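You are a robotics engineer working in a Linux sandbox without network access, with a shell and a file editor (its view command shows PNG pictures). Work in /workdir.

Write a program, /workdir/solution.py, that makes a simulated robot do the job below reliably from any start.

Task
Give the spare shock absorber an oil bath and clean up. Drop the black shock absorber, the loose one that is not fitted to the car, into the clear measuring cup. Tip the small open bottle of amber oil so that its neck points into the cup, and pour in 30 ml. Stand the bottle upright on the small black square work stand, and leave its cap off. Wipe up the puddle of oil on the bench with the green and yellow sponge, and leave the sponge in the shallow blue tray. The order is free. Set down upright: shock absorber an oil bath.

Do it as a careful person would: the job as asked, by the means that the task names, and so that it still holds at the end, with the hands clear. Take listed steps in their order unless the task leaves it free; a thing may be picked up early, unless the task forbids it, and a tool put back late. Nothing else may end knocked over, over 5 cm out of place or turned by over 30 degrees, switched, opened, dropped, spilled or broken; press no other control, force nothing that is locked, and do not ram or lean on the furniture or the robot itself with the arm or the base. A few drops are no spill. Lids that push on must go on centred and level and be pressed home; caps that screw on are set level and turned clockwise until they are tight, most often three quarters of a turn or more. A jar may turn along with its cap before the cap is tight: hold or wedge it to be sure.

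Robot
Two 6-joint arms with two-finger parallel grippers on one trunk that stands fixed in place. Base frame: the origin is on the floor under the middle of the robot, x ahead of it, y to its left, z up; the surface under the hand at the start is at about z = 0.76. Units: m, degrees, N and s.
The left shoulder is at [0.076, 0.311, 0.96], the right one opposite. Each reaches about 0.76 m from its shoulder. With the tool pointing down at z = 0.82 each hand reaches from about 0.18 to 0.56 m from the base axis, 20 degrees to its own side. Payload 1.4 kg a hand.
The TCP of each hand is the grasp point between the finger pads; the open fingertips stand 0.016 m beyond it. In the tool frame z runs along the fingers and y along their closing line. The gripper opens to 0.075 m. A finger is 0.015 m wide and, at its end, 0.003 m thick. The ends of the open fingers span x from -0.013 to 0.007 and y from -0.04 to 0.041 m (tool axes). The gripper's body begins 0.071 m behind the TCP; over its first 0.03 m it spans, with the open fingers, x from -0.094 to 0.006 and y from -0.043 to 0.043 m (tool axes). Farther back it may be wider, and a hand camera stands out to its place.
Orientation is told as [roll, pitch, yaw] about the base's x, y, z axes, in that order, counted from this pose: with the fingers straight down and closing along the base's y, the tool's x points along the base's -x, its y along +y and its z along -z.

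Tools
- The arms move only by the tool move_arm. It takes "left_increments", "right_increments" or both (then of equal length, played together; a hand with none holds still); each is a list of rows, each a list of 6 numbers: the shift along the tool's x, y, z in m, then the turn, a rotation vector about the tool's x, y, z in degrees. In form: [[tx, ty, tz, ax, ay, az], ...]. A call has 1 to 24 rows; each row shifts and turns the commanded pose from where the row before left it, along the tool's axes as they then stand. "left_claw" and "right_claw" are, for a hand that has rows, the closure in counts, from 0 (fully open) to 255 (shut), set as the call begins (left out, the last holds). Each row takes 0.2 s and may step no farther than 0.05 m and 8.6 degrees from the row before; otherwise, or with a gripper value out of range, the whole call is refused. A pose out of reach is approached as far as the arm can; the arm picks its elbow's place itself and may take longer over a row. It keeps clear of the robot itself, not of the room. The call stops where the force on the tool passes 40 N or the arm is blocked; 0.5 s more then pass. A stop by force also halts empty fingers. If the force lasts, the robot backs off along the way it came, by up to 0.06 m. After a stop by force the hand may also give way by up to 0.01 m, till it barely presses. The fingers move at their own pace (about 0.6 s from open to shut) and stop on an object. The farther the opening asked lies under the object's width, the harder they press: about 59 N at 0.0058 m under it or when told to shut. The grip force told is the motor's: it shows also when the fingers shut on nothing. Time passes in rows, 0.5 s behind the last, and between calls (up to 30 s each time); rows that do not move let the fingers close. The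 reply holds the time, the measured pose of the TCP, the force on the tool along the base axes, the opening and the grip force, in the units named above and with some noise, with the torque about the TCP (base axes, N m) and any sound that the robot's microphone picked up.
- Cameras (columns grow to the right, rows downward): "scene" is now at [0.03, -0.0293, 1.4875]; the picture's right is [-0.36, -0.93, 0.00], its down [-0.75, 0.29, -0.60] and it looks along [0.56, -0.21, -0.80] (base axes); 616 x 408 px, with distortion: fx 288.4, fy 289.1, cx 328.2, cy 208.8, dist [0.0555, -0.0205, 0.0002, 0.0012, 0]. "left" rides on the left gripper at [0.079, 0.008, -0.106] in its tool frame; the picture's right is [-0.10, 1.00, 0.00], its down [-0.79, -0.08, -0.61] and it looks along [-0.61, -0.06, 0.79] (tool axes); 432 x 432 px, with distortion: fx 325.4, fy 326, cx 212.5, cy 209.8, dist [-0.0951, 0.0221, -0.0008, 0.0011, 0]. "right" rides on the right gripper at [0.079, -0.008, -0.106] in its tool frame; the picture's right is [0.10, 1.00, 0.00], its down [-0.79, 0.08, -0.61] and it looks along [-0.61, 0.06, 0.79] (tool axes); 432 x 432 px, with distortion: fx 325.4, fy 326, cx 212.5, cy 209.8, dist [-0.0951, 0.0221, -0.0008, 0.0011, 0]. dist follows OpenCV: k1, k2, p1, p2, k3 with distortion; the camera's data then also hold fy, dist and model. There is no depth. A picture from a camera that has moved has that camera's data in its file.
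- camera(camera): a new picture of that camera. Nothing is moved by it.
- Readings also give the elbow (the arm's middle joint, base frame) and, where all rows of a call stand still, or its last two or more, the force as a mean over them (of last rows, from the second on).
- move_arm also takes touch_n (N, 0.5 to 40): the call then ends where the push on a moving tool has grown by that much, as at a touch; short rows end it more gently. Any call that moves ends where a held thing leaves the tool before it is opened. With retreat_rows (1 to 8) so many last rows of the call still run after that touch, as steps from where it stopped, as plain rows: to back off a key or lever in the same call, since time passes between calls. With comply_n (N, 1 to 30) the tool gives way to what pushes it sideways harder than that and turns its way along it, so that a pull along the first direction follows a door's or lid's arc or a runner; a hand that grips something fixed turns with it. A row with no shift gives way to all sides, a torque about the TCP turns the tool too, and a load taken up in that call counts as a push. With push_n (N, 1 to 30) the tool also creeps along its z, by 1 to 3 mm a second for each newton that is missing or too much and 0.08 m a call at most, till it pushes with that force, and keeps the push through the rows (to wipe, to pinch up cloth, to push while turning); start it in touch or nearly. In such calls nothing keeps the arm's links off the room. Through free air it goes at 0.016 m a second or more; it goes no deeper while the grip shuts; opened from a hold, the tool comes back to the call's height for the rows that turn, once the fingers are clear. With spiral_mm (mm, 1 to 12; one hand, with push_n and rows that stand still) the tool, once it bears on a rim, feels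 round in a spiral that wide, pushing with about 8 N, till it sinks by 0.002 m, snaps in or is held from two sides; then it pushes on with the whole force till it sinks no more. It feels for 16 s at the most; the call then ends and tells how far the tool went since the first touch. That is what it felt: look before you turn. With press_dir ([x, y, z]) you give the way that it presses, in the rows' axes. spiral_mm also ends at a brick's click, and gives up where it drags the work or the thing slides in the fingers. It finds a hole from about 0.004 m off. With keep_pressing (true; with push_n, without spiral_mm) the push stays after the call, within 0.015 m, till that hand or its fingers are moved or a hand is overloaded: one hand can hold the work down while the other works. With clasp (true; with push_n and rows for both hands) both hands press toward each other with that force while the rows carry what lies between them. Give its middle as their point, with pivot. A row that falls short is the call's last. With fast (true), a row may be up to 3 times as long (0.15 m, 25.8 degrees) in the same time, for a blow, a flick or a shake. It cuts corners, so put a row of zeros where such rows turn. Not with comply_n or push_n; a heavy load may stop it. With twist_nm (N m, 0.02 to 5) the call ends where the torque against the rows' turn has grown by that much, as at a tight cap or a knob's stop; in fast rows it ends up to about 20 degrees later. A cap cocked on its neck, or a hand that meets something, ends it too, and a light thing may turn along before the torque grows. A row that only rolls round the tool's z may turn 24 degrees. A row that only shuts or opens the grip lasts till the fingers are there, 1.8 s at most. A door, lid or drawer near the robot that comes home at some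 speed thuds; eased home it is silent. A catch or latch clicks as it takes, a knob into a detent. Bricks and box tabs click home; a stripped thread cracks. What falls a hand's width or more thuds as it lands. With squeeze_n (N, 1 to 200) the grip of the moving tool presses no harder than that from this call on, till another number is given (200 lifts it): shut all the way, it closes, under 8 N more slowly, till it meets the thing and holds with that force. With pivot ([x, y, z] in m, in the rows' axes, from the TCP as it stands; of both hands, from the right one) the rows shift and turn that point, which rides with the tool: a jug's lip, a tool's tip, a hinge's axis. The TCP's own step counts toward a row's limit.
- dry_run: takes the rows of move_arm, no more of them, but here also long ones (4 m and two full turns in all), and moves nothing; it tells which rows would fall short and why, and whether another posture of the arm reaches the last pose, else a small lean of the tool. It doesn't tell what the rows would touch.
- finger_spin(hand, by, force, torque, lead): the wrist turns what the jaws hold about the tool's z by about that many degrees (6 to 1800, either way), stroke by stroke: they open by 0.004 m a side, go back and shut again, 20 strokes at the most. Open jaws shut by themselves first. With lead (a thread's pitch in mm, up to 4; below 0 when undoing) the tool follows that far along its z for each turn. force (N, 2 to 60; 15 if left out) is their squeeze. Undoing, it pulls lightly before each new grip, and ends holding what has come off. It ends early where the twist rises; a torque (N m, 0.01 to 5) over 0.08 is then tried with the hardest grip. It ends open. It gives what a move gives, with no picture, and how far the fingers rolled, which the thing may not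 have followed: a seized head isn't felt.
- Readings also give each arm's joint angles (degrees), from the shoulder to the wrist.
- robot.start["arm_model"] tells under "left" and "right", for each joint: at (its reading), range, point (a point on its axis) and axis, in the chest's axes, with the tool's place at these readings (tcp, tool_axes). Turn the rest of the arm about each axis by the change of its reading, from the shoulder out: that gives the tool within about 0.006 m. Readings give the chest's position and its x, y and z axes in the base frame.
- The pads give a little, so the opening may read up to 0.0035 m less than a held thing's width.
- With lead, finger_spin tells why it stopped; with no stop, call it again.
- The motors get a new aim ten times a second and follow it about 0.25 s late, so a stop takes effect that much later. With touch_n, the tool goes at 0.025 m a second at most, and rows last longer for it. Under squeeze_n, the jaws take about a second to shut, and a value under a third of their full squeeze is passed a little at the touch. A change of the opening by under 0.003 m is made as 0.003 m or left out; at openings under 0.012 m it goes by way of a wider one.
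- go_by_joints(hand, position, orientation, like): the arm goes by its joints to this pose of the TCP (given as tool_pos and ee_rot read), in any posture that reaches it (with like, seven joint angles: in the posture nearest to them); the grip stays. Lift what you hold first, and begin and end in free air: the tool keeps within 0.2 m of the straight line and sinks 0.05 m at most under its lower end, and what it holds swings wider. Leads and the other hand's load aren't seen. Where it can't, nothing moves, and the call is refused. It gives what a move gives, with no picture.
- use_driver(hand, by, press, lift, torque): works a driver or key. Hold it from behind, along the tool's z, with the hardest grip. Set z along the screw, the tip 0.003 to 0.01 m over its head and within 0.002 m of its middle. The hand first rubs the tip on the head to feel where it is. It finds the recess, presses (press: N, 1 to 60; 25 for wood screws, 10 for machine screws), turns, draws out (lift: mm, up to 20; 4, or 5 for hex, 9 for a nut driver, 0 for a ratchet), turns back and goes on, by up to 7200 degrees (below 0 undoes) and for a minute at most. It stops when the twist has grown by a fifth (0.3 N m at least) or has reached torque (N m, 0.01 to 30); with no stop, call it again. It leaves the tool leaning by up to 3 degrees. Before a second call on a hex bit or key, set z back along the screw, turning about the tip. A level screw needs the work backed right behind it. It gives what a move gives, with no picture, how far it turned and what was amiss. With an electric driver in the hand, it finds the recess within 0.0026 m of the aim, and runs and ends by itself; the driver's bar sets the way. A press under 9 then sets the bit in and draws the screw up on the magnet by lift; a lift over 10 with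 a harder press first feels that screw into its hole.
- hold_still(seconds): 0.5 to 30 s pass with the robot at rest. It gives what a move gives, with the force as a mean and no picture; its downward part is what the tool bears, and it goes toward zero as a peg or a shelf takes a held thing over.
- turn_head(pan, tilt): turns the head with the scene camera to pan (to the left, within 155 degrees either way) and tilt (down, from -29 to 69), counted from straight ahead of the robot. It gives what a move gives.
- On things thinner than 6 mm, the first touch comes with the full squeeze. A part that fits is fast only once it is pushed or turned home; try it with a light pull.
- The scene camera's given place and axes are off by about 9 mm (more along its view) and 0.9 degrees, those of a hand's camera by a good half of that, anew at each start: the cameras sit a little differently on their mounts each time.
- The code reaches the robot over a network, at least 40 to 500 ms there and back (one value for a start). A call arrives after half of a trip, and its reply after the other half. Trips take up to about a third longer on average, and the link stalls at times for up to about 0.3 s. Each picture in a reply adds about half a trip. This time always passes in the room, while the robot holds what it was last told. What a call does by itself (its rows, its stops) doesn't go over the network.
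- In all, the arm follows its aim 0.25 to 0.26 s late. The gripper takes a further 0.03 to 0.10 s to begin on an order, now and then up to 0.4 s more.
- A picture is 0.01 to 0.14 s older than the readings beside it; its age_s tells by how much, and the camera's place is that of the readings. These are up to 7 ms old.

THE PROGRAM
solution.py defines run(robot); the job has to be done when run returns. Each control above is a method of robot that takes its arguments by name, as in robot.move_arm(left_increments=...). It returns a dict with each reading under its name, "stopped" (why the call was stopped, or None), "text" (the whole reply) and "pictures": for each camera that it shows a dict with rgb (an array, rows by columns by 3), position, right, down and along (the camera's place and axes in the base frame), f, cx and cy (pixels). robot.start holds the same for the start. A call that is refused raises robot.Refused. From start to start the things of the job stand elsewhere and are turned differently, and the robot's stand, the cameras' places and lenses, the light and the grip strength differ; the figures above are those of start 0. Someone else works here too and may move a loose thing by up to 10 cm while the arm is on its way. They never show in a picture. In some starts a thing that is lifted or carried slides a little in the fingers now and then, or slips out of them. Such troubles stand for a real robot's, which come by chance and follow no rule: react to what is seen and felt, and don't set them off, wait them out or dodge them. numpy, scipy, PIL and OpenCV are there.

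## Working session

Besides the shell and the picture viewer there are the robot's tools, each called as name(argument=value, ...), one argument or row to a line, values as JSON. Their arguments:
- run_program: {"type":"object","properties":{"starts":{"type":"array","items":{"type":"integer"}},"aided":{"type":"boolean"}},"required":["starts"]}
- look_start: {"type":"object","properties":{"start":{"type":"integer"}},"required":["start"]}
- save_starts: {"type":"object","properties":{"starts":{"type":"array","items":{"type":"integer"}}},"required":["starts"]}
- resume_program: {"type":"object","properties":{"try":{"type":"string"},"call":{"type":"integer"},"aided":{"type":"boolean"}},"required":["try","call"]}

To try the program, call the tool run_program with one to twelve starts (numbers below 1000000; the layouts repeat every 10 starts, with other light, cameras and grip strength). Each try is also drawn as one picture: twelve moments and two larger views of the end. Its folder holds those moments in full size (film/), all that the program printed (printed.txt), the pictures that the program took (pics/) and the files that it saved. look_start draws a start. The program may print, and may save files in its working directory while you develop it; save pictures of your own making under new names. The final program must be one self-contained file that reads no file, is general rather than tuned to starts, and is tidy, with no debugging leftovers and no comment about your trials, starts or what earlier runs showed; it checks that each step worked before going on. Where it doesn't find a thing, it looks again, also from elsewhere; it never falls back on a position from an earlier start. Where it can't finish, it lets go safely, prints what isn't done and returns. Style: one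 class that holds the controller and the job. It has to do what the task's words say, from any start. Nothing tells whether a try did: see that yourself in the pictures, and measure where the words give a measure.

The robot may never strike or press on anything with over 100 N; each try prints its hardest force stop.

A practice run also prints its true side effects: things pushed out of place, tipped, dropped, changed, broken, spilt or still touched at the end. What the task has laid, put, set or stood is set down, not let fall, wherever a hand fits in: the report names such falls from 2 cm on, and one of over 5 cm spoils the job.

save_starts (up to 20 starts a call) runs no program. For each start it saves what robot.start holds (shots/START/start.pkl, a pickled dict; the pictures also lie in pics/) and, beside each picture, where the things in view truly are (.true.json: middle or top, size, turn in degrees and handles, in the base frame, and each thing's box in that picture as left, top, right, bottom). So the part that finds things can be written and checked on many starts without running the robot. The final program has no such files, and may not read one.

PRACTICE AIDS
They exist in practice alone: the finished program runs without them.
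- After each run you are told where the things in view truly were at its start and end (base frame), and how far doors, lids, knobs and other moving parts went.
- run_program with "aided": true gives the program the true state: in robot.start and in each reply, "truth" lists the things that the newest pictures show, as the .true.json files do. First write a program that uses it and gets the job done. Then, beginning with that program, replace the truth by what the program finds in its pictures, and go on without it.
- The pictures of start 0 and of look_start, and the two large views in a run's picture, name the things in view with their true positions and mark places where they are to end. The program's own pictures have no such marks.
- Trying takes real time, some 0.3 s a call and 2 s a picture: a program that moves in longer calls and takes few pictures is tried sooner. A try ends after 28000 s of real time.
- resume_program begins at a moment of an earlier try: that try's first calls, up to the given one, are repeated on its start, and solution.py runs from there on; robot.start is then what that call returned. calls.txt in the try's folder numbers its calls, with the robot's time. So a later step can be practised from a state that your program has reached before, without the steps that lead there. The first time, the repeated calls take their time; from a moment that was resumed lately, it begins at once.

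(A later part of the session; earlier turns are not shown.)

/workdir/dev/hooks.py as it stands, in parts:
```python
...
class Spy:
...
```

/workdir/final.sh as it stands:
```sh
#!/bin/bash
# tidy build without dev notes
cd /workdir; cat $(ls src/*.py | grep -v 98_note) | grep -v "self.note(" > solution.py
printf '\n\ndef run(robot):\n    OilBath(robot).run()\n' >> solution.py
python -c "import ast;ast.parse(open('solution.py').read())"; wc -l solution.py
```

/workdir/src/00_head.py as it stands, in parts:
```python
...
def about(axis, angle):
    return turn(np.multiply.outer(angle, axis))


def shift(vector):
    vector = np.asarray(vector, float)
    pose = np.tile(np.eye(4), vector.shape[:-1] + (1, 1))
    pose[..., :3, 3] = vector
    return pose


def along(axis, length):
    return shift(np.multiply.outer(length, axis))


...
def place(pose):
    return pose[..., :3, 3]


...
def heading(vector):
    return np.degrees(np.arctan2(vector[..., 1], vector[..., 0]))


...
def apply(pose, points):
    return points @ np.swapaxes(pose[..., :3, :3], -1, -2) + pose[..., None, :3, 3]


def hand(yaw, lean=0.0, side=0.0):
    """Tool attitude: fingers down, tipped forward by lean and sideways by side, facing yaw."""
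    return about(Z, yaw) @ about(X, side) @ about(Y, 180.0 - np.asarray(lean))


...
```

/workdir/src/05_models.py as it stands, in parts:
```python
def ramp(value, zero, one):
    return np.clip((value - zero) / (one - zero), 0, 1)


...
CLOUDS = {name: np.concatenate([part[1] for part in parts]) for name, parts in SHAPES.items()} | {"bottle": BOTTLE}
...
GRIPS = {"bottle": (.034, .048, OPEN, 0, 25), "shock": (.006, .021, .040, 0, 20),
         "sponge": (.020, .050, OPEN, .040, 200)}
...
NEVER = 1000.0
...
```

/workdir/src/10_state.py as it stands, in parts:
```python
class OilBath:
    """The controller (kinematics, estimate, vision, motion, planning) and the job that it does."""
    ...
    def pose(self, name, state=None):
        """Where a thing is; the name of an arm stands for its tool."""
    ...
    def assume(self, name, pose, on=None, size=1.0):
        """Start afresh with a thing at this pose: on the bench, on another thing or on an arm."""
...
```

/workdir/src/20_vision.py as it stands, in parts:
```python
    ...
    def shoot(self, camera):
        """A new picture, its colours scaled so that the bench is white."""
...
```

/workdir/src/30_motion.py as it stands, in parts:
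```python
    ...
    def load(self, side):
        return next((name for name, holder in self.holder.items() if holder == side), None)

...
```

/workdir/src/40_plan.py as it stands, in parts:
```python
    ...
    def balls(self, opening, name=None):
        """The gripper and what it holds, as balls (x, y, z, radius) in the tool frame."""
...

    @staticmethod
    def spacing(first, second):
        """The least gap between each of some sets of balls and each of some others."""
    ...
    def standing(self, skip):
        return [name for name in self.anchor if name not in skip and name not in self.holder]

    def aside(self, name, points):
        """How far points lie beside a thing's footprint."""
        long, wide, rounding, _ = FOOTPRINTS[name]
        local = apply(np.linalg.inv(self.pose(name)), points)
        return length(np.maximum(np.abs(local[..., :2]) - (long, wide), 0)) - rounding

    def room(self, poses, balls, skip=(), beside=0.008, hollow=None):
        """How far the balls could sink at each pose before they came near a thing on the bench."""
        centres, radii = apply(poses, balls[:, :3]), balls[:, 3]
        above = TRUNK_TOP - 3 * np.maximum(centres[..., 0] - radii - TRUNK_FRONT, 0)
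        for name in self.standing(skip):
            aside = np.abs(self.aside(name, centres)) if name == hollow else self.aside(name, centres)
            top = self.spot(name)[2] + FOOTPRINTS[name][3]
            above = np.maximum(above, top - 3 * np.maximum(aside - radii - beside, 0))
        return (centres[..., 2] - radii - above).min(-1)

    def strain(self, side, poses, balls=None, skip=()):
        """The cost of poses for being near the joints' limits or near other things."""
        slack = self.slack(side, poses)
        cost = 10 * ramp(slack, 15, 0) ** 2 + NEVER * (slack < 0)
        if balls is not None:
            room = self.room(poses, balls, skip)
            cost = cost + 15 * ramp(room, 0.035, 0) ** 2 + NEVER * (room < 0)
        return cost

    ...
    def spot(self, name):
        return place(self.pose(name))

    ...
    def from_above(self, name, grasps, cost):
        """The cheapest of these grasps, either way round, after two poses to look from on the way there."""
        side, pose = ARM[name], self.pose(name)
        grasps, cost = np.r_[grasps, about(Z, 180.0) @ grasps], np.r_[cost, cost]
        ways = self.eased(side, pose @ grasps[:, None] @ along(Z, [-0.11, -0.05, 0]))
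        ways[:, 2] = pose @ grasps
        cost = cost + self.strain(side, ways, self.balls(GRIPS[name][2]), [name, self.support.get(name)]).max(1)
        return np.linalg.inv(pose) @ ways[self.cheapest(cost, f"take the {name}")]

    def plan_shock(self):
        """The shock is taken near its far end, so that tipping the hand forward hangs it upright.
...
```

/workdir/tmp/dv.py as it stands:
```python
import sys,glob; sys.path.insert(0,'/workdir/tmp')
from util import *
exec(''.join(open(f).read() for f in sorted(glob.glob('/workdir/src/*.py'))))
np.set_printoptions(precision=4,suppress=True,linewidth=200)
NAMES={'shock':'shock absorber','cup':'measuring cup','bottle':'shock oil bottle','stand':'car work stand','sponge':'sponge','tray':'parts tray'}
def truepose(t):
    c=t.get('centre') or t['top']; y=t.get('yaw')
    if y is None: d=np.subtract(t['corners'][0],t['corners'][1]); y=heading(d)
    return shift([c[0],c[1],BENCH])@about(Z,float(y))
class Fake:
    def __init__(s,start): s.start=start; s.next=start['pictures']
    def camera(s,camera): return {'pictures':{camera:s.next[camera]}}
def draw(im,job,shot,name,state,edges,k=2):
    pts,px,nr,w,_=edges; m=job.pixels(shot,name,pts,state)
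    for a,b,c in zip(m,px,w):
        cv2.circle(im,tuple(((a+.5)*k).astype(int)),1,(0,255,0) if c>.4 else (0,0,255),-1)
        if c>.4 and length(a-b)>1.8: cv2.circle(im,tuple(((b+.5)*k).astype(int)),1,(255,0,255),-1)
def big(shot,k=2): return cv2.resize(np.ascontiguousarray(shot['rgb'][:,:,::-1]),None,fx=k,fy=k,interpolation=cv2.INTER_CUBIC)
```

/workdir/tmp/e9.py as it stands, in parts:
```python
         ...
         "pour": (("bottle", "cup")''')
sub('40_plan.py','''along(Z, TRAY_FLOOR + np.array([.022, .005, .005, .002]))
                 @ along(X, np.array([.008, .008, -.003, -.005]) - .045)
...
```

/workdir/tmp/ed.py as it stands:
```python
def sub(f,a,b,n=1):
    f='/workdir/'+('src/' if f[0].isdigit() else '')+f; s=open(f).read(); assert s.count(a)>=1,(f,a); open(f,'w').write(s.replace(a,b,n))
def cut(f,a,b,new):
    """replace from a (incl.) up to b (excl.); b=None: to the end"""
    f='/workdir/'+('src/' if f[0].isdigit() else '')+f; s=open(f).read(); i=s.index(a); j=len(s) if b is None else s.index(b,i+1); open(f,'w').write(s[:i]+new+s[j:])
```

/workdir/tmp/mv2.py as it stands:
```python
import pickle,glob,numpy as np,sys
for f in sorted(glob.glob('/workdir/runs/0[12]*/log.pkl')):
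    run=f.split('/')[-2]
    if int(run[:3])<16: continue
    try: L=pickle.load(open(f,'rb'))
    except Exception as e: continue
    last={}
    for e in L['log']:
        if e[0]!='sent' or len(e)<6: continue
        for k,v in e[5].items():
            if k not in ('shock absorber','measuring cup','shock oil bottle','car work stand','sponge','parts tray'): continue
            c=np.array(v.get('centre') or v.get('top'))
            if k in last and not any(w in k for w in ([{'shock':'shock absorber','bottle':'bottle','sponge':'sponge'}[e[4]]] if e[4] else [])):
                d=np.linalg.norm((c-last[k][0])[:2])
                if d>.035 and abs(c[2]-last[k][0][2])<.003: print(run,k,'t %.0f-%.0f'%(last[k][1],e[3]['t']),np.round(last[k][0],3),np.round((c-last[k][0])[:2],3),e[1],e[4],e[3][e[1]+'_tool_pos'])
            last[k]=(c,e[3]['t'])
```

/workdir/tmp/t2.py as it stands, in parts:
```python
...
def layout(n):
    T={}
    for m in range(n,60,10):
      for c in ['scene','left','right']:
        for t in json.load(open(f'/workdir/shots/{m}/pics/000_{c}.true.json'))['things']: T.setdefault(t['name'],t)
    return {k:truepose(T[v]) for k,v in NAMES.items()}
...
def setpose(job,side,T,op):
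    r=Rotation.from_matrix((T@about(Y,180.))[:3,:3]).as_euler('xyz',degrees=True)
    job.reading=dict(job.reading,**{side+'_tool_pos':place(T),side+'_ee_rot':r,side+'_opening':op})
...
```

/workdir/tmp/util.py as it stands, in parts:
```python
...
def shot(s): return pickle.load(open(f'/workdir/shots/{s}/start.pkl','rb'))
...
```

```bash
cd /workdir/tmp && python s2.py 026 | cut -c1-130; python mv2.py | grep -E "^02[4-6]"; cd ..; cat > tmp/t4.py <<'E'
"""shock moved: map of infeasible places"""
__name__='x'; exec(open('tmp/t2.py').read())
rng=np.random.default_rng(int(sys.argv[1])); N=0; bad=[]
JOBS={}
for n in range(10):
    job=OilBath(Fake(shot(n))); job.shoot('scene'); L=layout(n)
    for k,v in L.items(): job.assume(k,v)
    job.assume("sponge",job.pose("tray")@along(Z,.003),"tray"); job.assume('bottle',job.pose('stand')@along(Z,.05),'stand'); JOBS[n]=job,L
t0=time.time()
while time.time()-t0<float(sys.argv[2]):
    n=int(rng.integers(10)); job,L=JOBS[n]
    a=rng.uniform(0,2*np.pi); d=rng.uniform(.05,.10)*np.array([np.cos(a),np.sin(a),0]); job.assume('shock',shift(d)@L['shock']@about(Z,rng.uniform(-20,20)))
    pts=apply(job.pose('shock'),CLOUDS['shock']); gaps={o:job.aside(o,pts).min() for o in job.standing(['shock'])}; o=min(gaps,key=gaps.get)
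    if gaps[o]<.005: continue
    N+=1; setpose(job,"left",shift([.25,.5,1.03])@hand(0,10),.075)
    try:
        T=job.pose('shock')@job.plan_shock()[-1]
    except RuntimeError as e:
        rel=place(np.linalg.inv(job.pose('shock'))@job.pose(o)); bad.append(gaps[o]); print(n,np.round(job.spot('shock')[:2],2),'yaw %.0f'%heading(job.pose('shock')[:3,0]),o,'gap %.0f'%(gaps[o]*1000),np.round(rel[:2]*1000),str(e)[21:])
print(N,len(bad))
E
python tmp/t4.py 1 100 | tail -40
```

```text
026 135 over 3  -2 lean u 42 v -3 tip du -1 dv -3 dz-23 F u  2 z  7 in: over  4 z0.780 after:  0 z0.781 tray du  3
026 141 over 0   1 lean u-40 v 10 tip du  3 dv  3 dz-30 F u  1 z  8 in: over -1 z0.779 after:  1 z0.781 tray du  5
026 143 over 2   0 lean u 22 v -4 tip du -2 dv -0 dz-33 F u  6 z  8 in: over  1 z0.779 after: -0 z0.781 tray du -2
026 144 over 1  -0 lean u -2 v-11 tip du -6 dv -3 dz-28 F u  2 z  8 in: over -1 z0.779 after: -0 z0.780 tray du -3
026 145 over 3  -1 lean u 42 v -2 tip du -1 dv -1 dz-30 F u -1 z  6 in: over  1 z0.779 after:  0 z0.780 tray du  2
026 146 over 1  -1 lean u 42 v  1 tip du -1 dv -2 dz-26 F u -6 z  8 in: over  1 z0.780 after:  0 z0.780 tray du -3
026  73 over 1   0 lean u 20 v -3 tip du -1 dv -1 dz-26 F u  5 z  9 in: over  1 z0.780 after: -0 z0.780 tray du -4
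026  75 over 3  -1 lean u 42 v -2 tip du -0 dv -2 dz-29 F u -4 z  7 in: over  1 z0.779 after:  1 z0.780 tray du -0
024_start114 shock absorber t 203-205 [0.467 0.166 0.768] [ 0.058 -0.074] left None [0.4756, 0.1782, 0.8318]
026_start143 shock absorber t 224-227 [0.381 0.145 0.768] [ 0.064 -0.061] left None [0.3742, 0.1889, 0.8219]
026_start145 shock absorber t 214-216 [0.473 0.273 0.768] [ 0.016 -0.051] left None [0.4424, 0.2405, 0.8289]
026_start73 shock absorber t 241-243 [0.381 0.145 0.768] [0.061 0.064] left None [0.374, 0.187, 0.8204]
7 [0.45 0.19] yaw 38 cup gap 8 [ 12. -44.] to take the shock
9 [0.51 0.13] yaw -22 cup gap 10 [ 9. 45.] to take the shock
2 [0.57 0.13] yaw -8 stand gap 21 [106. -10.] to take the shock
9 [0.5  0.15] yaw -46 cup gap 8 [ 6. 43.] to take the shock
4 [0.56 0.18] yaw 2 cup gap 6 [ 26. -41.] to take the shock
2 [0.59 0.18] yaw -13 stand gap 26 [ 94. -56.] to take the shock
4 [0.56 0.18] yaw 31 cup gap 21 [  1. -55.] to take the shock
9 [0.5  0.13] yaw -34 cup gap 24 [ 4. 58.] to take the shock
3 [0.44 0.21] yaw 121 cup gap 12 [-22. -49.] to take the shock
2 [0.49 0.28] yaw -18 cup gap 10 [66. 15.] to take the shock
6 [0.52 0.12] yaw -24 cup gap 21 [28. 56.] to take the shock
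2 [0.59 0.18] yaw 1 stand gap 30 [ 76. -79.] to take the shock
2 [0.56 0.22] yaw 6 cup gap 19 [ 9. 54.] to take the shock
2 [0.49 0.3 ] yaw -11 cup gap 10 [68. -7.] to take the shock
7 [0.44 0.18] yaw 40 cup gap 16 [ 26. -51.] to take the shock
2 [0.49 0.28] yaw 6 cup gap 11 [69. -8.] to take the shock
4 [0.54 0.17] yaw 12 cup gap 6 [ 38. -36.] to take the shock
7 [0.43 0.18] yaw 66 cup gap 25 [  7. -60.] to take the shock
2 [0.57 0.13] yaw -9 stand gap 17 [103. -14.] to take the shock
8 [0.43 0.25] yaw -92 cup gap 27 [-3. 62.] to take the shock
2 [0.6  0.16] yaw -8 stand gap 9 [ 82. -47.] to take the shock
1 [0.61 0.19] yaw -147 stand gap 6 [-26.  70.] to take the shock
6 [0.52 0.1 ] yaw -7 cup gap 36 [36. 70.] to take the shock
8 [0.44 0.26] yaw -81 cup gap 15 [23. 51.] to take the shock
6 [0.51 0.14] yaw -12 cup gap 15 [56. 36.] to take the shock
9 [0.47 0.15] yaw -29 cup gap 29 [47. 57.] to take the shock
6 [0.49 0.16] yaw -6 cup gap 22 [79. 15.] to take the shock
2 [0.51 0.26] yaw -27 cup gap 7 [40. 37.] to take the shock
2 [0.57 0.23] yaw -9 cup gap 6 [-14.  42.] to take the shock
1 [0.63 0.22] yaw -139 stand gap 8 [16. 77.] to take the shock
4 [0.55 0.19] yaw 26 cup gap 24 [ 12. -60.] to take the shock
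9 [0.5  0.14] yaw -54 cup gap 10 [-6. 44.] to take the shock
6 [0.5  0.15] yaw -25 cup gap 20 [61. 39.] to take the shock
6 [0.56 0.11] yaw -12 cup gap 23 [-1. 57.] to take the shock
8 [0.43 0.26] yaw -98 cup gap 29 [ 1. 63.] to take the shock
2 [0.57 0.12] yaw -26 stand gap 24 [103.  26.] to take the shock
612 36
```

```bash
cd /workdir/tmp && python - <<'E'
from ed import *
sub('40_plan.py','beside=0.008, hollow=None):','beside=0.008, slope=3, hollow=None):')
sub('40_plan.py','top - 3 * np.maximum(aside - radii - beside, 0)','top - slope * np.maximum(aside - radii - beside, 0)')
cut('40_plan.py','    def strain(self','    @staticmethod\n    def cheapest','''    def strain(self, side, poses, balls=None, skip=(), tight=False):
        """The cost of poses for being near the joints' limits or near other things; tight ones may pass very near."""
        slack = self.slack(side, poses)
        cost = 10 * ramp(slack, 15, 0) ** 2 + NEVER * (slack < 0)
        if balls is not None:
            room = self.room(poses, balls, skip)
            least = self.room(poses, balls, skip, 0.004, 30) if tight else room
            cost = cost + 15 * ramp(room, 0.035, 0) ** 2 + 100 * ramp(room, 0, -0.05) + NEVER * (least < 0)
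        return cost

''')
sub('40_plan.py','''        cost = cost + self.strain(side, ways, self.balls(GRIPS[name][2]), [name, self.support.get(name)]).max(1)
''','''        skip = [name, self.support.get(name)]
        cost = cost + self.strain(side, ways, self.balls(GRIPS[name][2]), skip, tight=True).max(1)
''')
E
cd ..; python tmp/t4.py 1 100 | tail -40
```

```text
7 [0.45 0.19] yaw 38 cup gap 8 [ 12. -44.] to take the shock
9 [0.51 0.13] yaw -22 cup gap 10 [ 9. 45.] to take the shock
9 [0.5  0.15] yaw -46 cup gap 8 [ 6. 43.] to take the shock
4 [0.56 0.18] yaw 2 cup gap 6 [ 26. -41.] to take the shock
2 [0.49 0.28] yaw -18 cup gap 10 [66. 15.] to take the shock
2 [0.49 0.3 ] yaw -11 cup gap 10 [68. -7.] to take the shock
2 [0.49 0.28] yaw 6 cup gap 11 [69. -8.] to take the shock
2 [0.6  0.16] yaw -8 stand gap 9 [ 82. -47.] to take the shock
1 [0.61 0.19] yaw -147 stand gap 6 [-26.  70.] to take the shock
6 [0.51 0.14] yaw -12 cup gap 15 [56. 36.] to take the shock
566 10
```

```bash
cd /workdir && grep -n -B3 -A12 "not where it was" runs/026_start73/out.txt | cut -c1-120; tail -22 runs/026_start73/calls.txt | cut -c1-100
```

```text
215-     left ok q0.80 s0.07 u0.07 
216-     shock NO q0.00 s0.00 e(-64 -71 0) y0
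217-     shock NO q0.00 s0.00 e(-64 -71 0) y0
218:  TROUBLE RuntimeError('the shock is not where it was expected')
219-== regroup 243.4
220-#48 scene t=252.7
221-     shock NO q0.00 s0.00 e(-65 -71 0) y1
222-  search shock (0.75, array([0.4361, 0.202 ])) (0.0, array([0.2932, 0.2543]))
223-     shock ok q0.86 s0.07 u0.07 e(-4 -7 0) y-7
224-     cup ok q0.99 s0.01 u0.01 e(-4 -5 0)
225-== bathe_shock 252.7
226-  TROUBLE RuntimeError('there is no free way to take the shock')
227-== put_back left 252.7
228-== put_back right 252.7
229-== regroup 252.7
230-#49 scene t=254.8
131 234.3 s turn_head
132 234.4 s camera
133 239.4 s move_arm
134 239.6 s camera
135 241.1 s move_arm
136 243.4 s move_arm
137 243.6 s camera
138 245.0 s move_arm
139 246.8 s move_arm
140 251.6 s move_arm
141 252.7 s turn_head
142 252.9 s camera
143 254.8 s turn_head
144 254.9 s camera
145 256.4 s turn_head
146 256.6 s camera
147 258.1 s turn_head
148 258.3 s camera
149 259.7 s turn_head
150 259.9 s camera
151 261.4 s turn_head
152 261.6 s camera
```

```bash
cd /workdir && grep -n "tight" src/*.py | cut -c1-150 && cat build.sh && ls dev && head -5 runs/026_start73/calls.txt && tail -5 dev/hooks.py
```

```text
src/40_plan.py:49:    def strain(self, side, poses, balls=None, skip=(), tight=False):
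src/40_plan.py:50:        """The cost of poses for being near the joints' limits or near other things; tight ones may pass very near."""
src/40_plan.py:55:            least = self.room(poses, balls, skip, 0.004, 30) if tight else room
src/40_plan.py:166:        cost = cost + self.strain(side, ways, self.balls(GRIPS[name][2]), skip, tight=True).max(1)
src/50_job.py:213:        """The sponge is a tight fit, so that one end stays on the rim until it is pressed in."""
#!/bin/bash
cd /workdir; cat src/*.py dev/hooks.py "$@" > solution.py; python -c "import ast;ast.parse(open('solution.py').read())"; wc -l solution.py
base.py
e1.py
ff.py
hooks.py
s1.py
x1.py
x2.py
x3.py
x4.py
x5.py
x6.py
1 1.9 s move_arm
2 4.5 s move_arm
3 7.8 s move_arm
4 9.3 s turn_head
5 9.4 s camera
    except Exception: P(traceback.format_exc()); print(traceback.format_exc()[-600:])
    P('end',job.reading['t'],job.offsets('left'),job.offsets('right'))
    pickle.dump(dict(start=robot.start,log=job.log,pics=job.robot.pics),open('log.pkl','wb'))
AID=True
JOB=Dev
```

```bash
cd /workdir && cat > tmp/mkresume.py <<'E'
"""mkresume.py RUN PIC -> dev/resume.py: dev job that goes on from the snapshot before picture PIC"""
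import pickle,sys,base64,zlib,numpy as np
run,i=sys.argv[1],int(sys.argv[2]); L=pickle.load(open(f'/workdir/runs/{run}/log.pkl','rb'))
st=dict(L['start']); st['pictures']={c:{k:v for k,v in p.items() if k!='rgb'} for c,p in st['pictures'].items()}
cmd={}
for e in L['log']:
    if e[0]=='sent': cmd[e[1]]=e[2][-1]
    if e[0]=='shoot' and e[1]==i: sn=e[2]; break
blob=base64.b64encode(zlib.compress(pickle.dumps((st,sn,cmd)))).decode()
open('/workdir/dev/resume.py','w').write(f'''
import base64,zlib
class Resumed(Dev):
    def __init__(s,robot):
        st,sn,cmd=pickle.loads(zlib.decompress(base64.b64decode("{blob}")))
        s.log=[]; s.info={{}}; spy=Spy(robot); spy.start=st; OilBath.__init__(s,spy); spy.truth=sn['truth']
        for k in('state','cov','anchor','holder','reading','posture','white','done','support','misses','puddle','poured'): setattr(s,k,sn[k])
        s.command=cmd
    def calibrate(s): pass
JOB=Resumed
''')
E
python tmp/mkresume.py 026_start73 48 && ./build.sh dev/resume.py
```

```text
1496 solution.py
```

resume_program(
  try="026_start73",
  call=141,
  aided=true,
)

```text
start 73: the program ran to its end; ended at 298 s after 28 calls; force stops 0; side effects: none; picture: runs/027_start73/film.png
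truly, at the start (base frame, m): shock absorber middle [0.381, 0.145, 0.768], turned 108.0 degrees; measuring cup middle [0.497, 0.216, 0.79], turned -168.0 degrees; shock oil bottle middle [0.521, 0.111, 0.814], turned -24.0 degrees; car work stand top [0.62, 0.1, 0.81], turned 180.0 degrees; sponge middle [0.428, -0.181, 0.776]; parts tray middle [0.555, -0.15, 0.77], turned -167.0 degrees; battery pack middle [0.655, -0.17, 0.771], turned -94.0 degrees; motor wire middle [0.686, -0.412, 0.762], turned -90.0 degrees; solder reel middle [0.665, -0.506, 0.772], turned -90.0 degrees; electric motor middle [0.755, -0.32, 0.787], turned -90.0 degrees; battery pack middle [0.725, -0.16, 0.771], turned -87.0 degrees; electric motor middle [0.755, -0.38, 0.787], turned -90.0 degrees; oil bottle cap middle [0.66, -0.02, 0.768], turned -90.0 degrees; car work stand middle [0.62, 0.1, 0.785], turned -90.0 degrees; charger mode dial middle [0.831, -0.235, 0.81], turned to 0.0 degrees (shut 0.0, open 120.0)
truly, at the end (base frame, m): shock absorber middle [0.5, 0.207, 0.793], turned 130.0 degrees; measuring cup middle [0.497, 0.216, 0.79], turned -168.0 degrees; shock oil bottle middle [0.615, 0.099, 0.864], turned -63.0 degrees; car work stand top [0.62, 0.1, 0.81], turned 180.0 degrees; sponge middle [0.549, -0.149, 0.78]; parts tray middle [0.549, -0.149, 0.77], turned -168.0 degrees
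truly, parts that move: charger mode dial turns from 0 (shut) to 120 (open) degrees: 0 at the start, 0 to 0 on the way, 0 at the end; front left car wheel turns from 0 (shut) to 360 (open) degrees: -0 at the start, -0 to -0 on the way, -0 at the end; front suspension arm turns from 0 (shut) to 6 (open) degrees: -0 at the start, -0 to -0 on the way, -0 at the end; left steering hub turns from -18 (shut) to 18 (open) degrees: -0 at the start, -0 to -0 on the way, -0 at the end; front suspension arm turns from 0 (shut) to 6 (open) degrees: -0 at the start, -0 to -0 on the way, -0 at the end; right steering hub turns from -18 (shut) to 18 (open) degrees: -0 at the start, -0 to -0 on the way, -0 at the end; front right car wheel turns from 0 (shut) to 360 (open) degrees: -0 at the start, -0 to -0 on the way, -0 at the end; front suspension arm turns from 0 (shut) to 6 (open) degrees: -0 at the start, -0 to -0 on the way, -0 at the end
The cup was last measured at 29.2 ml of oil.
```

```bash
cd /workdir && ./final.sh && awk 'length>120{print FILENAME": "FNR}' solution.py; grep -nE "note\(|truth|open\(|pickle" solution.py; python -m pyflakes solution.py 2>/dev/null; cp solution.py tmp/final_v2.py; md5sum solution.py
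```

```text
1403 solution.py
05723000029bdcb63e221a4a9ebec085  solution.py
```

run_program(
  starts=[150,151,152,153,154,155,156,157,158,159],
)

```text
start 150: the program ran to its end; ended at 254 s after 133 calls; force stops 0; side effects: none; picture: runs/028_start150/film.png
truly, at the start (base frame, m): shock absorber middle [0.368, 0.114, 0.768], turned 28.0 degrees; measuring cup middle [0.504, 0.145, 0.79], turned 62.0 degrees; shock oil bottle middle [0.584, -0.058, 0.814], turned -125.0 degrees; car work stand top [0.62, 0.1, 0.81], turned 180.0 degrees; sponge middle [0.422, -0.133, 0.776]; parts tray middle [0.564, -0.188, 0.77], turned 76.0 degrees; battery pack middle [0.655, -0.17, 0.771], turned -94.0 degrees; motor wire middle [0.686, -0.412, 0.762], turned -90.0 degrees; electric motor middle [0.755, -0.32, 0.787], turned -90.0 degrees; battery pack middle [0.725, -0.16, 0.771], turned -87.0 degrees; electric motor middle [0.755, -0.38, 0.787], turned -90.0 degrees; oil bottle cap middle [0.66, -0.02, 0.768], turned -90.0 degrees; car work stand middle [0.62, 0.1, 0.785], turned -90.0 degrees; charger mode dial middle [0.831, -0.235, 0.81], turned to 0.0 degrees (shut 0.0, open 120.0)
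truly, at the end (base frame, m): shock absorber middle [0.506, 0.143, 0.788], turned 111.0 degrees; measuring cup middle [0.504, 0.144, 0.79], turned 62.0 degrees; shock oil bottle middle [0.62, 0.102, 0.864], turned -79.0 degrees; car work stand top [0.62, 0.1, 0.81], turned 180.0 degrees; sponge middle [0.567, -0.195, 0.781]; parts tray middle [0.565, -0.195, 0.77], turned 77.0 degrees
truly, parts that move: charger mode dial turns from 0 (shut) to 120 (open) degrees: 0 at the start, 0 to 0 on the way, 0 at the end; front left car wheel turns from 0 (shut) to 360 (open) degrees: -0 at the start, -0 to -0 on the way, -0 at the end; left steering hub turns from -18 (shut) to 18 (open) degrees: -0 at the start, -0 to -0 on the way, -0 at the end; front suspension arm turns from 0 (shut) to 6 (open) degrees: -0 at the start, -0 to -0 on the way, -0 at the end; front suspension arm turns from 0 (shut) to 6 (open) degrees: -0 at the start, -0 to -0 on the way, -0 at the end; right steering hub turns from -18 (shut) to 18 (open) degrees: -0 at the start, -0 to -0 on the way, -0 at the end; front right car wheel turns from 0 (shut) to 360 (open) degrees: -0 at the start, -0 to -0 on the way, -0 at the end; kitchen scale tare button slides from 0 (shut) to 2 (open) mm: -0 at the start, -0 to -0 on the way, -0 at the end
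The cup was last measured at 30.0 ml of oil.

start 151: the program ran to its end; ended at 231 s after 135 calls; force stops 0; side effects: none; picture: runs/028_start151/film.png
truly, at the start (base frame, m): shock absorber middle [0.545, 0.268, 0.768], turned -149.0 degrees; measuring cup middle [0.442, 0.188, 0.79], turned 85.0 degrees; shock oil bottle middle [0.62, 0.008, 0.814], turned 174.0 degrees; car work stand top [0.67, 0.15, 0.81], turned -180.0 degrees; sponge middle [0.434, -0.069, 0.776]; parts tray middle [0.593, -0.101, 0.77], turned -51.0 degrees; solder reel middle [0.715, -0.456, 0.772], turned -90.0 degrees; motor wire middle [0.736, -0.362, 0.762], turned -90.0 degrees; battery pack middle [0.705, -0.12, 0.771], turned -94.0 degrees; electric motor middle [0.805, -0.33, 0.787], turned -90.0 degrees; electric motor middle [0.805, -0.27, 0.787], turned -90.0 degrees; battery pack middle [0.775, -0.11, 0.771], turned -87.0 degrees
truly, at the end (base frame, m): shock absorber middle [0.435, 0.176, 0.794], turned 122.0 degrees; measuring cup middle [0.442, 0.187, 0.79], turned 85.0 degrees; shock oil bottle middle [0.668, 0.147, 0.864], turned -176.0 degrees; car work stand top [0.67, 0.15, 0.81], turned 180.0 degrees; sponge middle [0.586, -0.095, 0.78]; parts tray middle [0.584, -0.096, 0.77], turned -50.0 degrees
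truly, parts that move: front left car wheel turns from 0 (shut) to 360 (open) degrees: -0 at the start, -0 to -0 on the way, -0 at the end; front suspension arm turns from 0 (shut) to 6 (open) degrees: -0 at the start, -0 to -0 on the way, -0 at the end; front suspension arm turns from 0 (shut) to 6 (open) degrees: -0 at the start, -0 to -0 on the way, -0 at the end; front right car wheel turns from 0 (shut) to 360 (open) degrees: -0 at the start, -0 to -0 on the way, -0 at the end; right steering hub turns from -18 (shut) to 18 (open) degrees: -0 at the start, -0 to -0 on the way, -0 at the end; left steering hub turns from -18 (shut) to 18 (open) degrees: -0 at the start, -0 to -0 on the way, -0 at the end; charger mode dial turns from 0 (shut) to 120 (open) degrees: 0 at the start, 0 to 0 on the way, 0 at the end; charger start key slides from 0 (shut) to 2 (open) mm: -0 at the start, -0 to -0 on the way, -0 at the end
The cup was last measured at 29.5 ml of oil.

start 152: the program ran to its end; ended at 257 s after 135 calls; force stops 0; side effects: none; picture: runs/028_start152/film.png
truly, at the start (base frame, m): shock absorber middle [0.506, 0.197, 0.768], turned -7.0 degrees; measuring cup middle [0.558, 0.275, 0.79], turned 0.0 degrees; shock oil bottle middle [0.575, -0.028, 0.814], turned 178.0 degrees; car work stand top [0.67, 0.1, 0.81], turned 180.0 degrees; sponge middle [0.421, -0.134, 0.776]; parts tray middle [0.549, -0.167, 0.77], turned -51.0 degrees; car work stand middle [0.67, 0.1, 0.785], turned -90.0 degrees
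truly, at the end (base frame, m): shock absorber middle [0.56, 0.271, 0.788], turned -68.0 degrees; measuring cup middle [0.558, 0.274, 0.79], turned 0.0 degrees; shock oil bottle middle [0.668, 0.098, 0.864], turned -165.0 degrees; car work stand top [0.67, 0.1, 0.81], turned 180.0 degrees; sponge middle [0.548, -0.16, 0.78]; parts tray middle [0.547, -0.162, 0.77], turned -52.0 degrees
truly, parts that move: front left car wheel turns from 0 (shut) to 360 (open) degrees: -0 at the start, -0 to -0 on the way, -0 at the end; left steering hub turns from -18 (shut) to 18 (open) degrees: -0 at the start, -0 to -0 on the way, -0 at the end; front suspension arm turns from 0 (shut) to 6 (open) degrees: -0 at the start, -0 to -0 on the way, -0 at the end; front suspension arm turns from 0 (shut) to 6 (open) degrees: -0 at the start, -0 to -0 on the way, -0 at the end; front right car wheel turns from 0 (shut) to 360 (open) degrees: -0 at the start, -0 to -0 on the way, -0 at the end; right steering hub turns from -18 (shut) to 18 (open) degrees: -0 at the start, -0 to -0 on the way, -0 at the end; motor shaft turns from 0 (shut) to 360 (open) degrees: 0 at the start, 0 to 0 on the way, 0 at the end; charger mode dial turns from 0 (shut) to 120 (open) degrees: 0 at the start, 0 to 0 on the way, 0 at the end
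The cup was last measured at 30.2 ml of oil.

start 153: the program ran to its end; ended at 268 s after 147 calls; force stops 0; side effects: none; picture: runs/028_start153/film.png
truly, at the start (base frame, m): shock absorber middle [0.381, 0.145, 0.768], turned 108.0 degrees; measuring cup middle [0.497, 0.216, 0.79], turned -168.0 degrees; shock oil bottle middle [0.521, 0.111, 0.814], turned -24.0 degrees; car work stand top [0.62, 0.1, 0.81], turned 180.0 degrees; sponge middle [0.428, -0.181, 0.776]; parts tray middle [0.555, -0.15, 0.77], turned -167.0 degrees; battery pack middle [0.655, -0.17, 0.771], turned -94.0 degrees; solder reel middle [0.665, -0.506, 0.772], turned -90.0 degrees; electric motor middle [0.755, -0.32, 0.787], turned -90.0 degrees; battery pack middle [0.725, -0.16, 0.771], turned -87.0 degrees; electric motor middle [0.755, -0.38, 0.787], turned -90.0 degrees; oil bottle cap middle [0.66, -0.02, 0.768], turned -90.0 degrees; car work stand middle [0.62, 0.1, 0.785], turned -90.0 degrees; charger mode dial middle [0.831, -0.235, 0.81], turned to 0.0 degrees (shut 0.0, open 120.0)
truly, at the end (base frame, m): shock absorber middle [0.497, 0.211, 0.788], turned 95.0 degrees; measuring cup middle [0.497, 0.213, 0.79], turned -168.0 degrees; shock oil bottle middle [0.617, 0.102, 0.864], turned -65.0 degrees; car work stand top [0.62, 0.1, 0.81], turned -180.0 degrees; sponge middle [0.549, -0.153, 0.782]; parts tray middle [0.548, -0.151, 0.77], turned -168.0 degrees
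truly, parts that move: charger mode dial turns from 0 (shut) to 120 (open) degrees: 0 at the start, 0 to 0 on the way, 0 at the end; front left car wheel turns from 0 (shut) to 360 (open) degrees: -0 at the start, -0 to -0 on the way, -0 at the end; front suspension arm turns from 0 (shut) to 6 (open) degrees: -0 at the start, -0 to -0 on the way, -0 at the end; front suspension arm turns from 0 (shut) to 6 (open) degrees: -0 at the start, -0 to -0 on the way, -0 at the end; front right car wheel turns from 0 (shut) to 360 (open) degrees: -0 at the start, -0 to -0 on the way, -0 at the end; left steering hub turns from -18 (shut) to 18 (open) degrees: -0 at the start, -0 to -0 on the way, -0 at the end; right steering hub turns from -18 (shut) to 18 (open) degrees: -0 at the start, -0 to -0 on the way, -0 at the end; charger start key slides from 0 (shut) to 2 (open) mm: -0 at the start, -0 to -0 on the way, -0 at the end
bathe_shock: the shock is not where it was expected
The cup was last measured at 29.9 ml of oil.

start 154: the program ran to its end; ended at 245 s after 142 calls; force stops 0; side effects: none; picture: runs/028_start154/film.png
truly, at the start (base frame, m): shock absorber middle [0.467, 0.166, 0.768], turned 20.0 degrees; measuring cup middle [0.585, 0.138, 0.79], turned -154.0 degrees; shock oil bottle middle [0.64, -0.057, 0.814], turned -15.0 degrees; car work stand top [0.72, 0.05, 0.81], turned 180.0 degrees; sponge middle [0.466, -0.14, 0.776]; parts tray middle [0.621, -0.187, 0.77], turned 110.0 degrees
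truly, at the end (base frame, m): shock absorber middle [0.592, 0.128, 0.793], turned -23.0 degrees; measuring cup middle [0.585, 0.136, 0.79], turned -153.0 degrees; shock oil bottle middle [0.711, 0.053, 0.864], turned 14.0 degrees; car work stand top [0.72, 0.05, 0.81], turned 180.0 degrees; sponge middle [0.62, -0.197, 0.78]; parts tray middle [0.618, -0.198, 0.77], turned 114.0 degrees
truly, parts that move: front left car wheel turns from 0 (shut) to 360 (open) degrees: -0 at the start, -0 to -0 on the way, -0 at the end; front suspension arm turns from 0 (shut) to 6 (open) degrees: -0 at the start, -0 to -0 on the way, -0 at the end; front suspension arm turns from 0 (shut) to 6 (open) degrees: -0 at the start, -0 to -0 on the way, -0 at the end; right steering hub turns from -18 (shut) to 18 (open) degrees: -0 at the start, -0 to -0 on the way, -0 at the end; front right car wheel turns from 0 (shut) to 360 (open) degrees: -0 at the start, -0 to -0 on the way, -0 at the end; kitchen scale tare button slides from 0 (shut) to 2 (open) mm: -0 at the start, -0 to -0 on the way, -0 at the end; left steering hub turns from -18 (shut) to 18 (open) degrees: -0 at the start, -0 to -0 on the way, -0 at the end; charger mode dial turns from 0 (shut) to 120 (open) degrees: 0 at the start, 0 to 0 on the way, 0 at the end
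The cup was last measured at 30.0 ml of oil.

start 155: the program ran to its end; ended at 281 s after 142 calls; force stops 0; side effects: none; picture: runs/028_start155/film.png
truly, at the start (base frame, m): shock absorber middle [0.473, 0.273, 0.768], turned -126.0 degrees; measuring cup middle [0.614, 0.314, 0.79], turned 127.0 degrees; shock oil bottle middle [0.655, 0.027, 0.814], turned -92.0 degrees; car work stand top [0.72, 0.15, 0.81], turned 180.0 degrees; sponge middle [0.547, -0.027, 0.776]; parts tray middle [0.632, -0.148, 0.77], turned 164.0 degrees; solder reel middle [0.765, -0.456, 0.772], turned -90.0 degrees; battery pack middle [0.755, -0.12, 0.771], turned -94.0 degrees
truly, at the end (base frame, m): shock absorber middle [0.618, 0.311, 0.788], turned -44.0 degrees; measuring cup middle [0.615, 0.312, 0.79], turned 127.0 degrees; shock oil bottle middle [0.717, 0.149, 0.864], turned -84.0 degrees; car work stand top [0.72, 0.15, 0.81], turned -180.0 degrees; sponge middle [0.631, -0.14, 0.781]; parts tray middle [0.63, -0.142, 0.77], turned 164.0 degrees
truly, parts that move: front left car wheel turns from 0 (shut) to 360 (open) degrees: -0 at the start, -0 to -0 on the way, -0 at the end; left steering hub turns from -18 (shut) to 18 (open) degrees: -0 at the start, -0 to -0 on the way, -0 at the end; front suspension arm turns from 0 (shut) to 6 (open) degrees: -0 at the start, -0 to -0 on the way, -0 at the end; front suspension arm turns from 0 (shut) to 6 (open) degrees: -0 at the start, -0 to -0 on the way, -0 at the end; front right car wheel turns from 0 (shut) to 360 (open) degrees: -0 at the start, -0 to -0 on the way, -0 at the end; right steering hub turns from -18 (shut) to 18 (open) degrees: -0 at the start, -0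 to -0 on the way, -0 at the end; charger mode dial turns from 0 (shut) to 120 (open) degrees: 0 at the start, 0 to 0 on the way, 0 at the end; front suspension arm turns from 0 (shut) to 6 (open) degrees: -0 at the start, -0 to -0 on the way, -0 at the end
The cup was last measured at 30.2 ml of oil.

start 156: the program ran to its end; ended at 266 s after 140 calls; force stops 0; side effects: none; picture: runs/028_start156/film.png
truly, at the start (base frame, m): shock absorber middle [0.466, 0.08, 0.768], turned -9.0 degrees; measuring cup middle [0.569, 0.163, 0.79], turned 62.0 degrees; shock oil bottle middle [0.652, -0.041, 0.814], turned 143.0 degrees; car work stand top [0.72, 0.05, 0.81], turned 180.0 degrees; sponge middle [0.482, -0.202, 0.776]; parts tray middle [0.653, -0.199, 0.77], turned 38.0 degrees
truly, at the end (base frame, m): shock absorber middle [0.57, 0.159, 0.788], turned -33.0 degrees; measuring cup middle [0.57, 0.162, 0.79], turned 62.0 degrees; shock oil bottle middle [0.721, 0.049, 0.864], turned 163.0 degrees; car work stand top [0.72, 0.05, 0.81], turned 180.0 degrees; sponge middle [0.649, -0.204, 0.78]; parts tray middle [0.648, -0.202, 0.77], turned 40.0 degrees
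truly, parts that move: front left car wheel turns from 0 (shut) to 360 (open) degrees: -0 at the start, -0 to -0 on the way, -0 at the end; front suspension arm turns from 0 (shut) to 6 (open) degrees: -0 at the start, -0 to -0 on the way, -0 at the end; front suspension arm turns from 0 (shut) to 6 (open) degrees: -0 at the start, -0 to -0 on the way, -0 at the end; right steering hub turns from -18 (shut) to 18 (open) degrees: -0 at the start, -0 to -0 on the way, -0 at the end; front right car wheel turns from 0 (shut) to 360 (open) degrees: -0 at the start, -0 to -0 on the way, -0 at the end; left steering hub turns from -18 (shut) to 18 (open) degrees: -0 at the start, -0 to -0 on the way, -0 at the end; charger mode dial turns from 0 (shut) to 120 (open) degrees: 0 at the start, 0 to 0 on the way, 0 at the end; front suspension arm turns from 0 (shut) to 6 (open) degrees: -0 at the start, -0 to -0 on the way, -0 at the end
The cup was last measured at 30.4 ml of oil.

start 157: the program ran to its end; ended at 247 s after 141 calls; force stops 0; side effects: none; picture: runs/028_start157/film.png
truly, at the start (base frame, m): shock absorber middle [0.379, 0.201, 0.768], turned 53.0 degrees; measuring cup middle [0.49, 0.159, 0.79], turned -122.0 degrees; shock oil bottle middle [0.508, -0.114, 0.814], turned -109.0 degrees; car work stand top [0.62, 0.1, 0.81], turned 180.0 degrees; sponge middle [0.389, -0.087, 0.776]; parts tray middle [0.458, -0.22, 0.77], turned -108.0 degrees; car work stand middle [0.62, 0.1, 0.785], turned -90.0 degrees
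truly, at the end (base frame, m): shock absorber middle [0.492, 0.158, 0.788], turned 173.0 degrees; measuring cup middle [0.49, 0.159, 0.79], turned -122.0 degrees; shock oil bottle middle [0.617, 0.097, 0.864], turned -54.0 degrees; car work stand top [0.62, 0.1, 0.81], turned 180.0 degrees; sponge middle [0.458, -0.228, 0.78]; parts tray middle [0.458, -0.228, 0.77], turned -107.0 degrees
truly, parts that move: front left car wheel turns from 0 (shut) to 360 (open) degrees: -0 at the start, -0 to -0 on the way, -0 at the end; front suspension arm turns from 0 (shut) to 6 (open) degrees: -0 at the start, -0 to -0 on the way, -0 at the end; front suspension arm turns from 0 (shut) to 6 (open) degrees: -0 at the start, -0 to -0 on the way, -0 at the end; front right car wheel turns from 0 (shut) to 360 (open) degrees: -0 at the start, -0 to -0 on the way, -0 at the end; left steering hub turns from -18 (shut) to 18 (open) degrees: -0 at the start, -0 to -0 on the way, -0 at the end; charger mode dial turns from 0 (shut) to 120 (open) degrees: 0 at the start, 0 to 0 on the way, 0 at the end; motor shaft turns from 0 (shut) to 360 (open) degrees: 0 at the start, 0 to 0 on the way, 0 at the end; charger start key slides from 0 (shut) to 2 (open) mm: -0 at the start, -0 to -0 on the way, -0 at the end
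The cup was last measured at 29.6 ml of oil.

start 158: the program ran to its end; ended at 256 s after 155 calls; force stops 0; side effects: none; picture: runs/028_start158/film.png
truly, at the start (base frame, m): shock absorber middle [0.387, 0.299, 0.768], turned -100.0 degrees; measuring cup middle [0.494, 0.248, 0.79], turned -74.0 degrees; shock oil bottle middle [0.565, 0.025, 0.814], turned -147.0 degrees; car work stand top [0.62, 0.15, 0.81], turned 180.0 degrees; sponge middle [0.436, -0.04, 0.776]; parts tray middle [0.52, -0.2, 0.77], turned -157.0 degrees; motor wire middle [0.651, -0.362, 0.762], turned -80.0 degrees; battery pack middle [0.655, -0.12, 0.771], turned -94.0 degrees; electric motor middle [0.755, -0.27, 0.787], turned -90.0 degrees; electric motor middle [0.755, -0.33, 0.787], turned -90.0 degrees; battery pack middle [0.725, -0.11, 0.771], turned -87.0 degrees; car work stand middle [0.62, 0.15, 0.785], turned -90.0 degrees; soldering iron middle [0.75, -0.488, 0.794], turned -90.0 degrees; oil bottle cap middle [0.66, 0.03, 0.768], turned -90.0 degrees; white-rimmed spare wheel middle [0.66, -0.63, 0.774], turned -90.0 degrees
truly, at the end (base frame, m): shock absorber middle [0.5, 0.245, 0.788], turned -15.0 degrees; measuring cup middle [0.498, 0.246, 0.79], turned -75.0 degrees; shock oil bottle middle [0.62, 0.148, 0.864], turned -121.0 degrees; car work stand top [0.62, 0.15, 0.81], turned 180.0 degrees; sponge middle [0.516, -0.199, 0.78]; parts tray middle [0.516, -0.199, 0.77], turned -158.0 degrees
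truly, parts that move: front left car wheel turns from 0 (shut) to 360 (open) degrees: -0 at the start, -0 to -0 on the way, -0 at the end; front suspension arm turns from 0 (shut) to 6 (open) degrees: -0 at the start, -0 to -0 on the way, -0 at the end; front suspension arm turns from 0 (shut) to 6 (open) degrees: -0 at the start, -0 to -0 on the way, -0 at the end; right steering hub turns from -18 (shut) to 18 (open) degrees: -0 at the start, -0 to -0 on the way, -0 at the end; front right car wheel turns from 0 (shut) to 360 (open) degrees: -0 at the start, -0 to -0 on the way, -0 at the end; left steering hub turns from -18 (shut) to 18 (open) degrees: -0 at the start, -0 to -0 on the way, -0 at the end; charger mode dial turns from 0 (shut) to 120 (open) degrees: 0 at the start, 0 to 0 on the way, 0 at the end; charger start key slides from 0 (shut) to 2 (open) mm: -0 at the start, -0 to -0 on the way, -0 at the end
pour: the bottle slipped from the fingers
The cup was last measured at 30.1 ml of oil.

start 159: the program ran to its end; ended at 279 s after 139 calls; force stops 0; side effects: none; picture: runs/028_start159/film.png
truly, at the start (base frame, m): shock absorber middle [0.436, 0.103, 0.768], turned -36.0 degrees; measuring cup middle [0.537, 0.173, 0.79], turned 72.0 degrees; shock oil bottle middle [0.635, -0.054, 0.814], turned -162.0 degrees; car work stand top [0.67, 0.05, 0.81], turned 180.0 degrees; sponge middle [0.426, -0.165, 0.776]; parts tray middle [0.592, -0.305, 0.77], turned 67.0 degrees; battery pack middle [0.705, -0.22, 0.771], turned -94.0 degrees; battery pack middle [0.775, -0.21, 0.771], turned -87.0 degrees; solder reel middle [0.715, -0.556, 0.772], turned -90.0 degrees; electric motor middle [0.805, -0.37, 0.787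], turned -90.0 degrees; electric motor middle [0.805, -0.43, 0.787], turned -90.0 degrees
truly, at the end (base frame, m): shock absorber middle [0.538, 0.167, 0.788], turned -54.0 degrees; measuring cup middle [0.538, 0.169, 0.79], turned 71.0 degrees; shock oil bottle middle [0.668, 0.052, 0.864], turned 176.0 degrees; car work stand top [0.67, 0.05, 0.81], turned -180.0 degrees; sponge middle [0.585, -0.312, 0.78]; parts tray middle [0.586, -0.312, 0.77], turned 67.0 degrees
truly, parts that move: front left car wheel turns from 0 (shut) to 360 (open) degrees: -0 at the start, -0 to -0 on the way, -0 at the end; front suspension arm turns from 0 (shut) to 6 (open) degrees: -0 at the start, -0 to -0 on the way, -0 at the end; front suspension arm turns from 0 (shut) to 6 (open) degrees: -0 at the start, -0 to -0 on the way, -0 at the end; right steering hub turns from -18 (shut) to 18 (open) degrees: -0 at the start, -0 to -0 on the way, -0 at the end; front right car wheel turns from 0 (shut) to 360 (open) degrees: -0 at the start, -0 to -0 on the way, -0 at the end; left steering hub turns from -18 (shut) to 18 (open) degrees: -0 at the start, -0 to -0 on the way, -0 at the end; charger mode dial turns from 0 (shut) to 120 (open) degrees: 0 at the start, 0 to 0 on the way, 0 at the end; front suspension arm turns from 0 (shut) to 6 (open) degrees: -0 at the start, -0 to -0 on the way, -0 at the end
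The cup was last measured at 29.8 ml of oil.
```

```bash
cd /workdir; md5sum solution.py; ls runs | tail -15; ls runs/028_start150 runs/028_start150/film; ls runs/028_start150/pics | tail -30; cat runs/028_start150/printed.txt
```

```text
05723000029bdcb63e221a4a9ebec085  solution.py
026_start145
026_start146
026_start73
026_start75
027_start73
028_start150
028_start151
028_start152
028_start153
028_start154
028_start155
028_start156
028_start157
028_start158
028_start159
runs/028_start150:
calls.txt
film
film.png
pics
printed.txt
solution.py

runs/028_start150/film:
00_0s.png
01_16s.png
02_44s.png
03_67s.png
04_82s.png
05_98s.png
06_118s.png
07_134s.png
08_161s.png
09_191s.png
10_232s.png
11_254s.png
111_left.json
111_left.png
113_right.json
113_right.png
114_left.json
114_left.png
116_right.json
116_right.png
121_left.json
121_left.png
124_left.json
124_left.png
129_left.json
129_left.png
134_scene.json
134_scene.png
137_left.json
137_left.png
141_left.json
141_left.png
146_left.json
146_left.png
149_left.json
149_left.png
151_left.json
151_left.png
158_left.json
158_left.png
162_scene.json
162_scene.png
The cup was last measured at 30.0 ml of oil.
```

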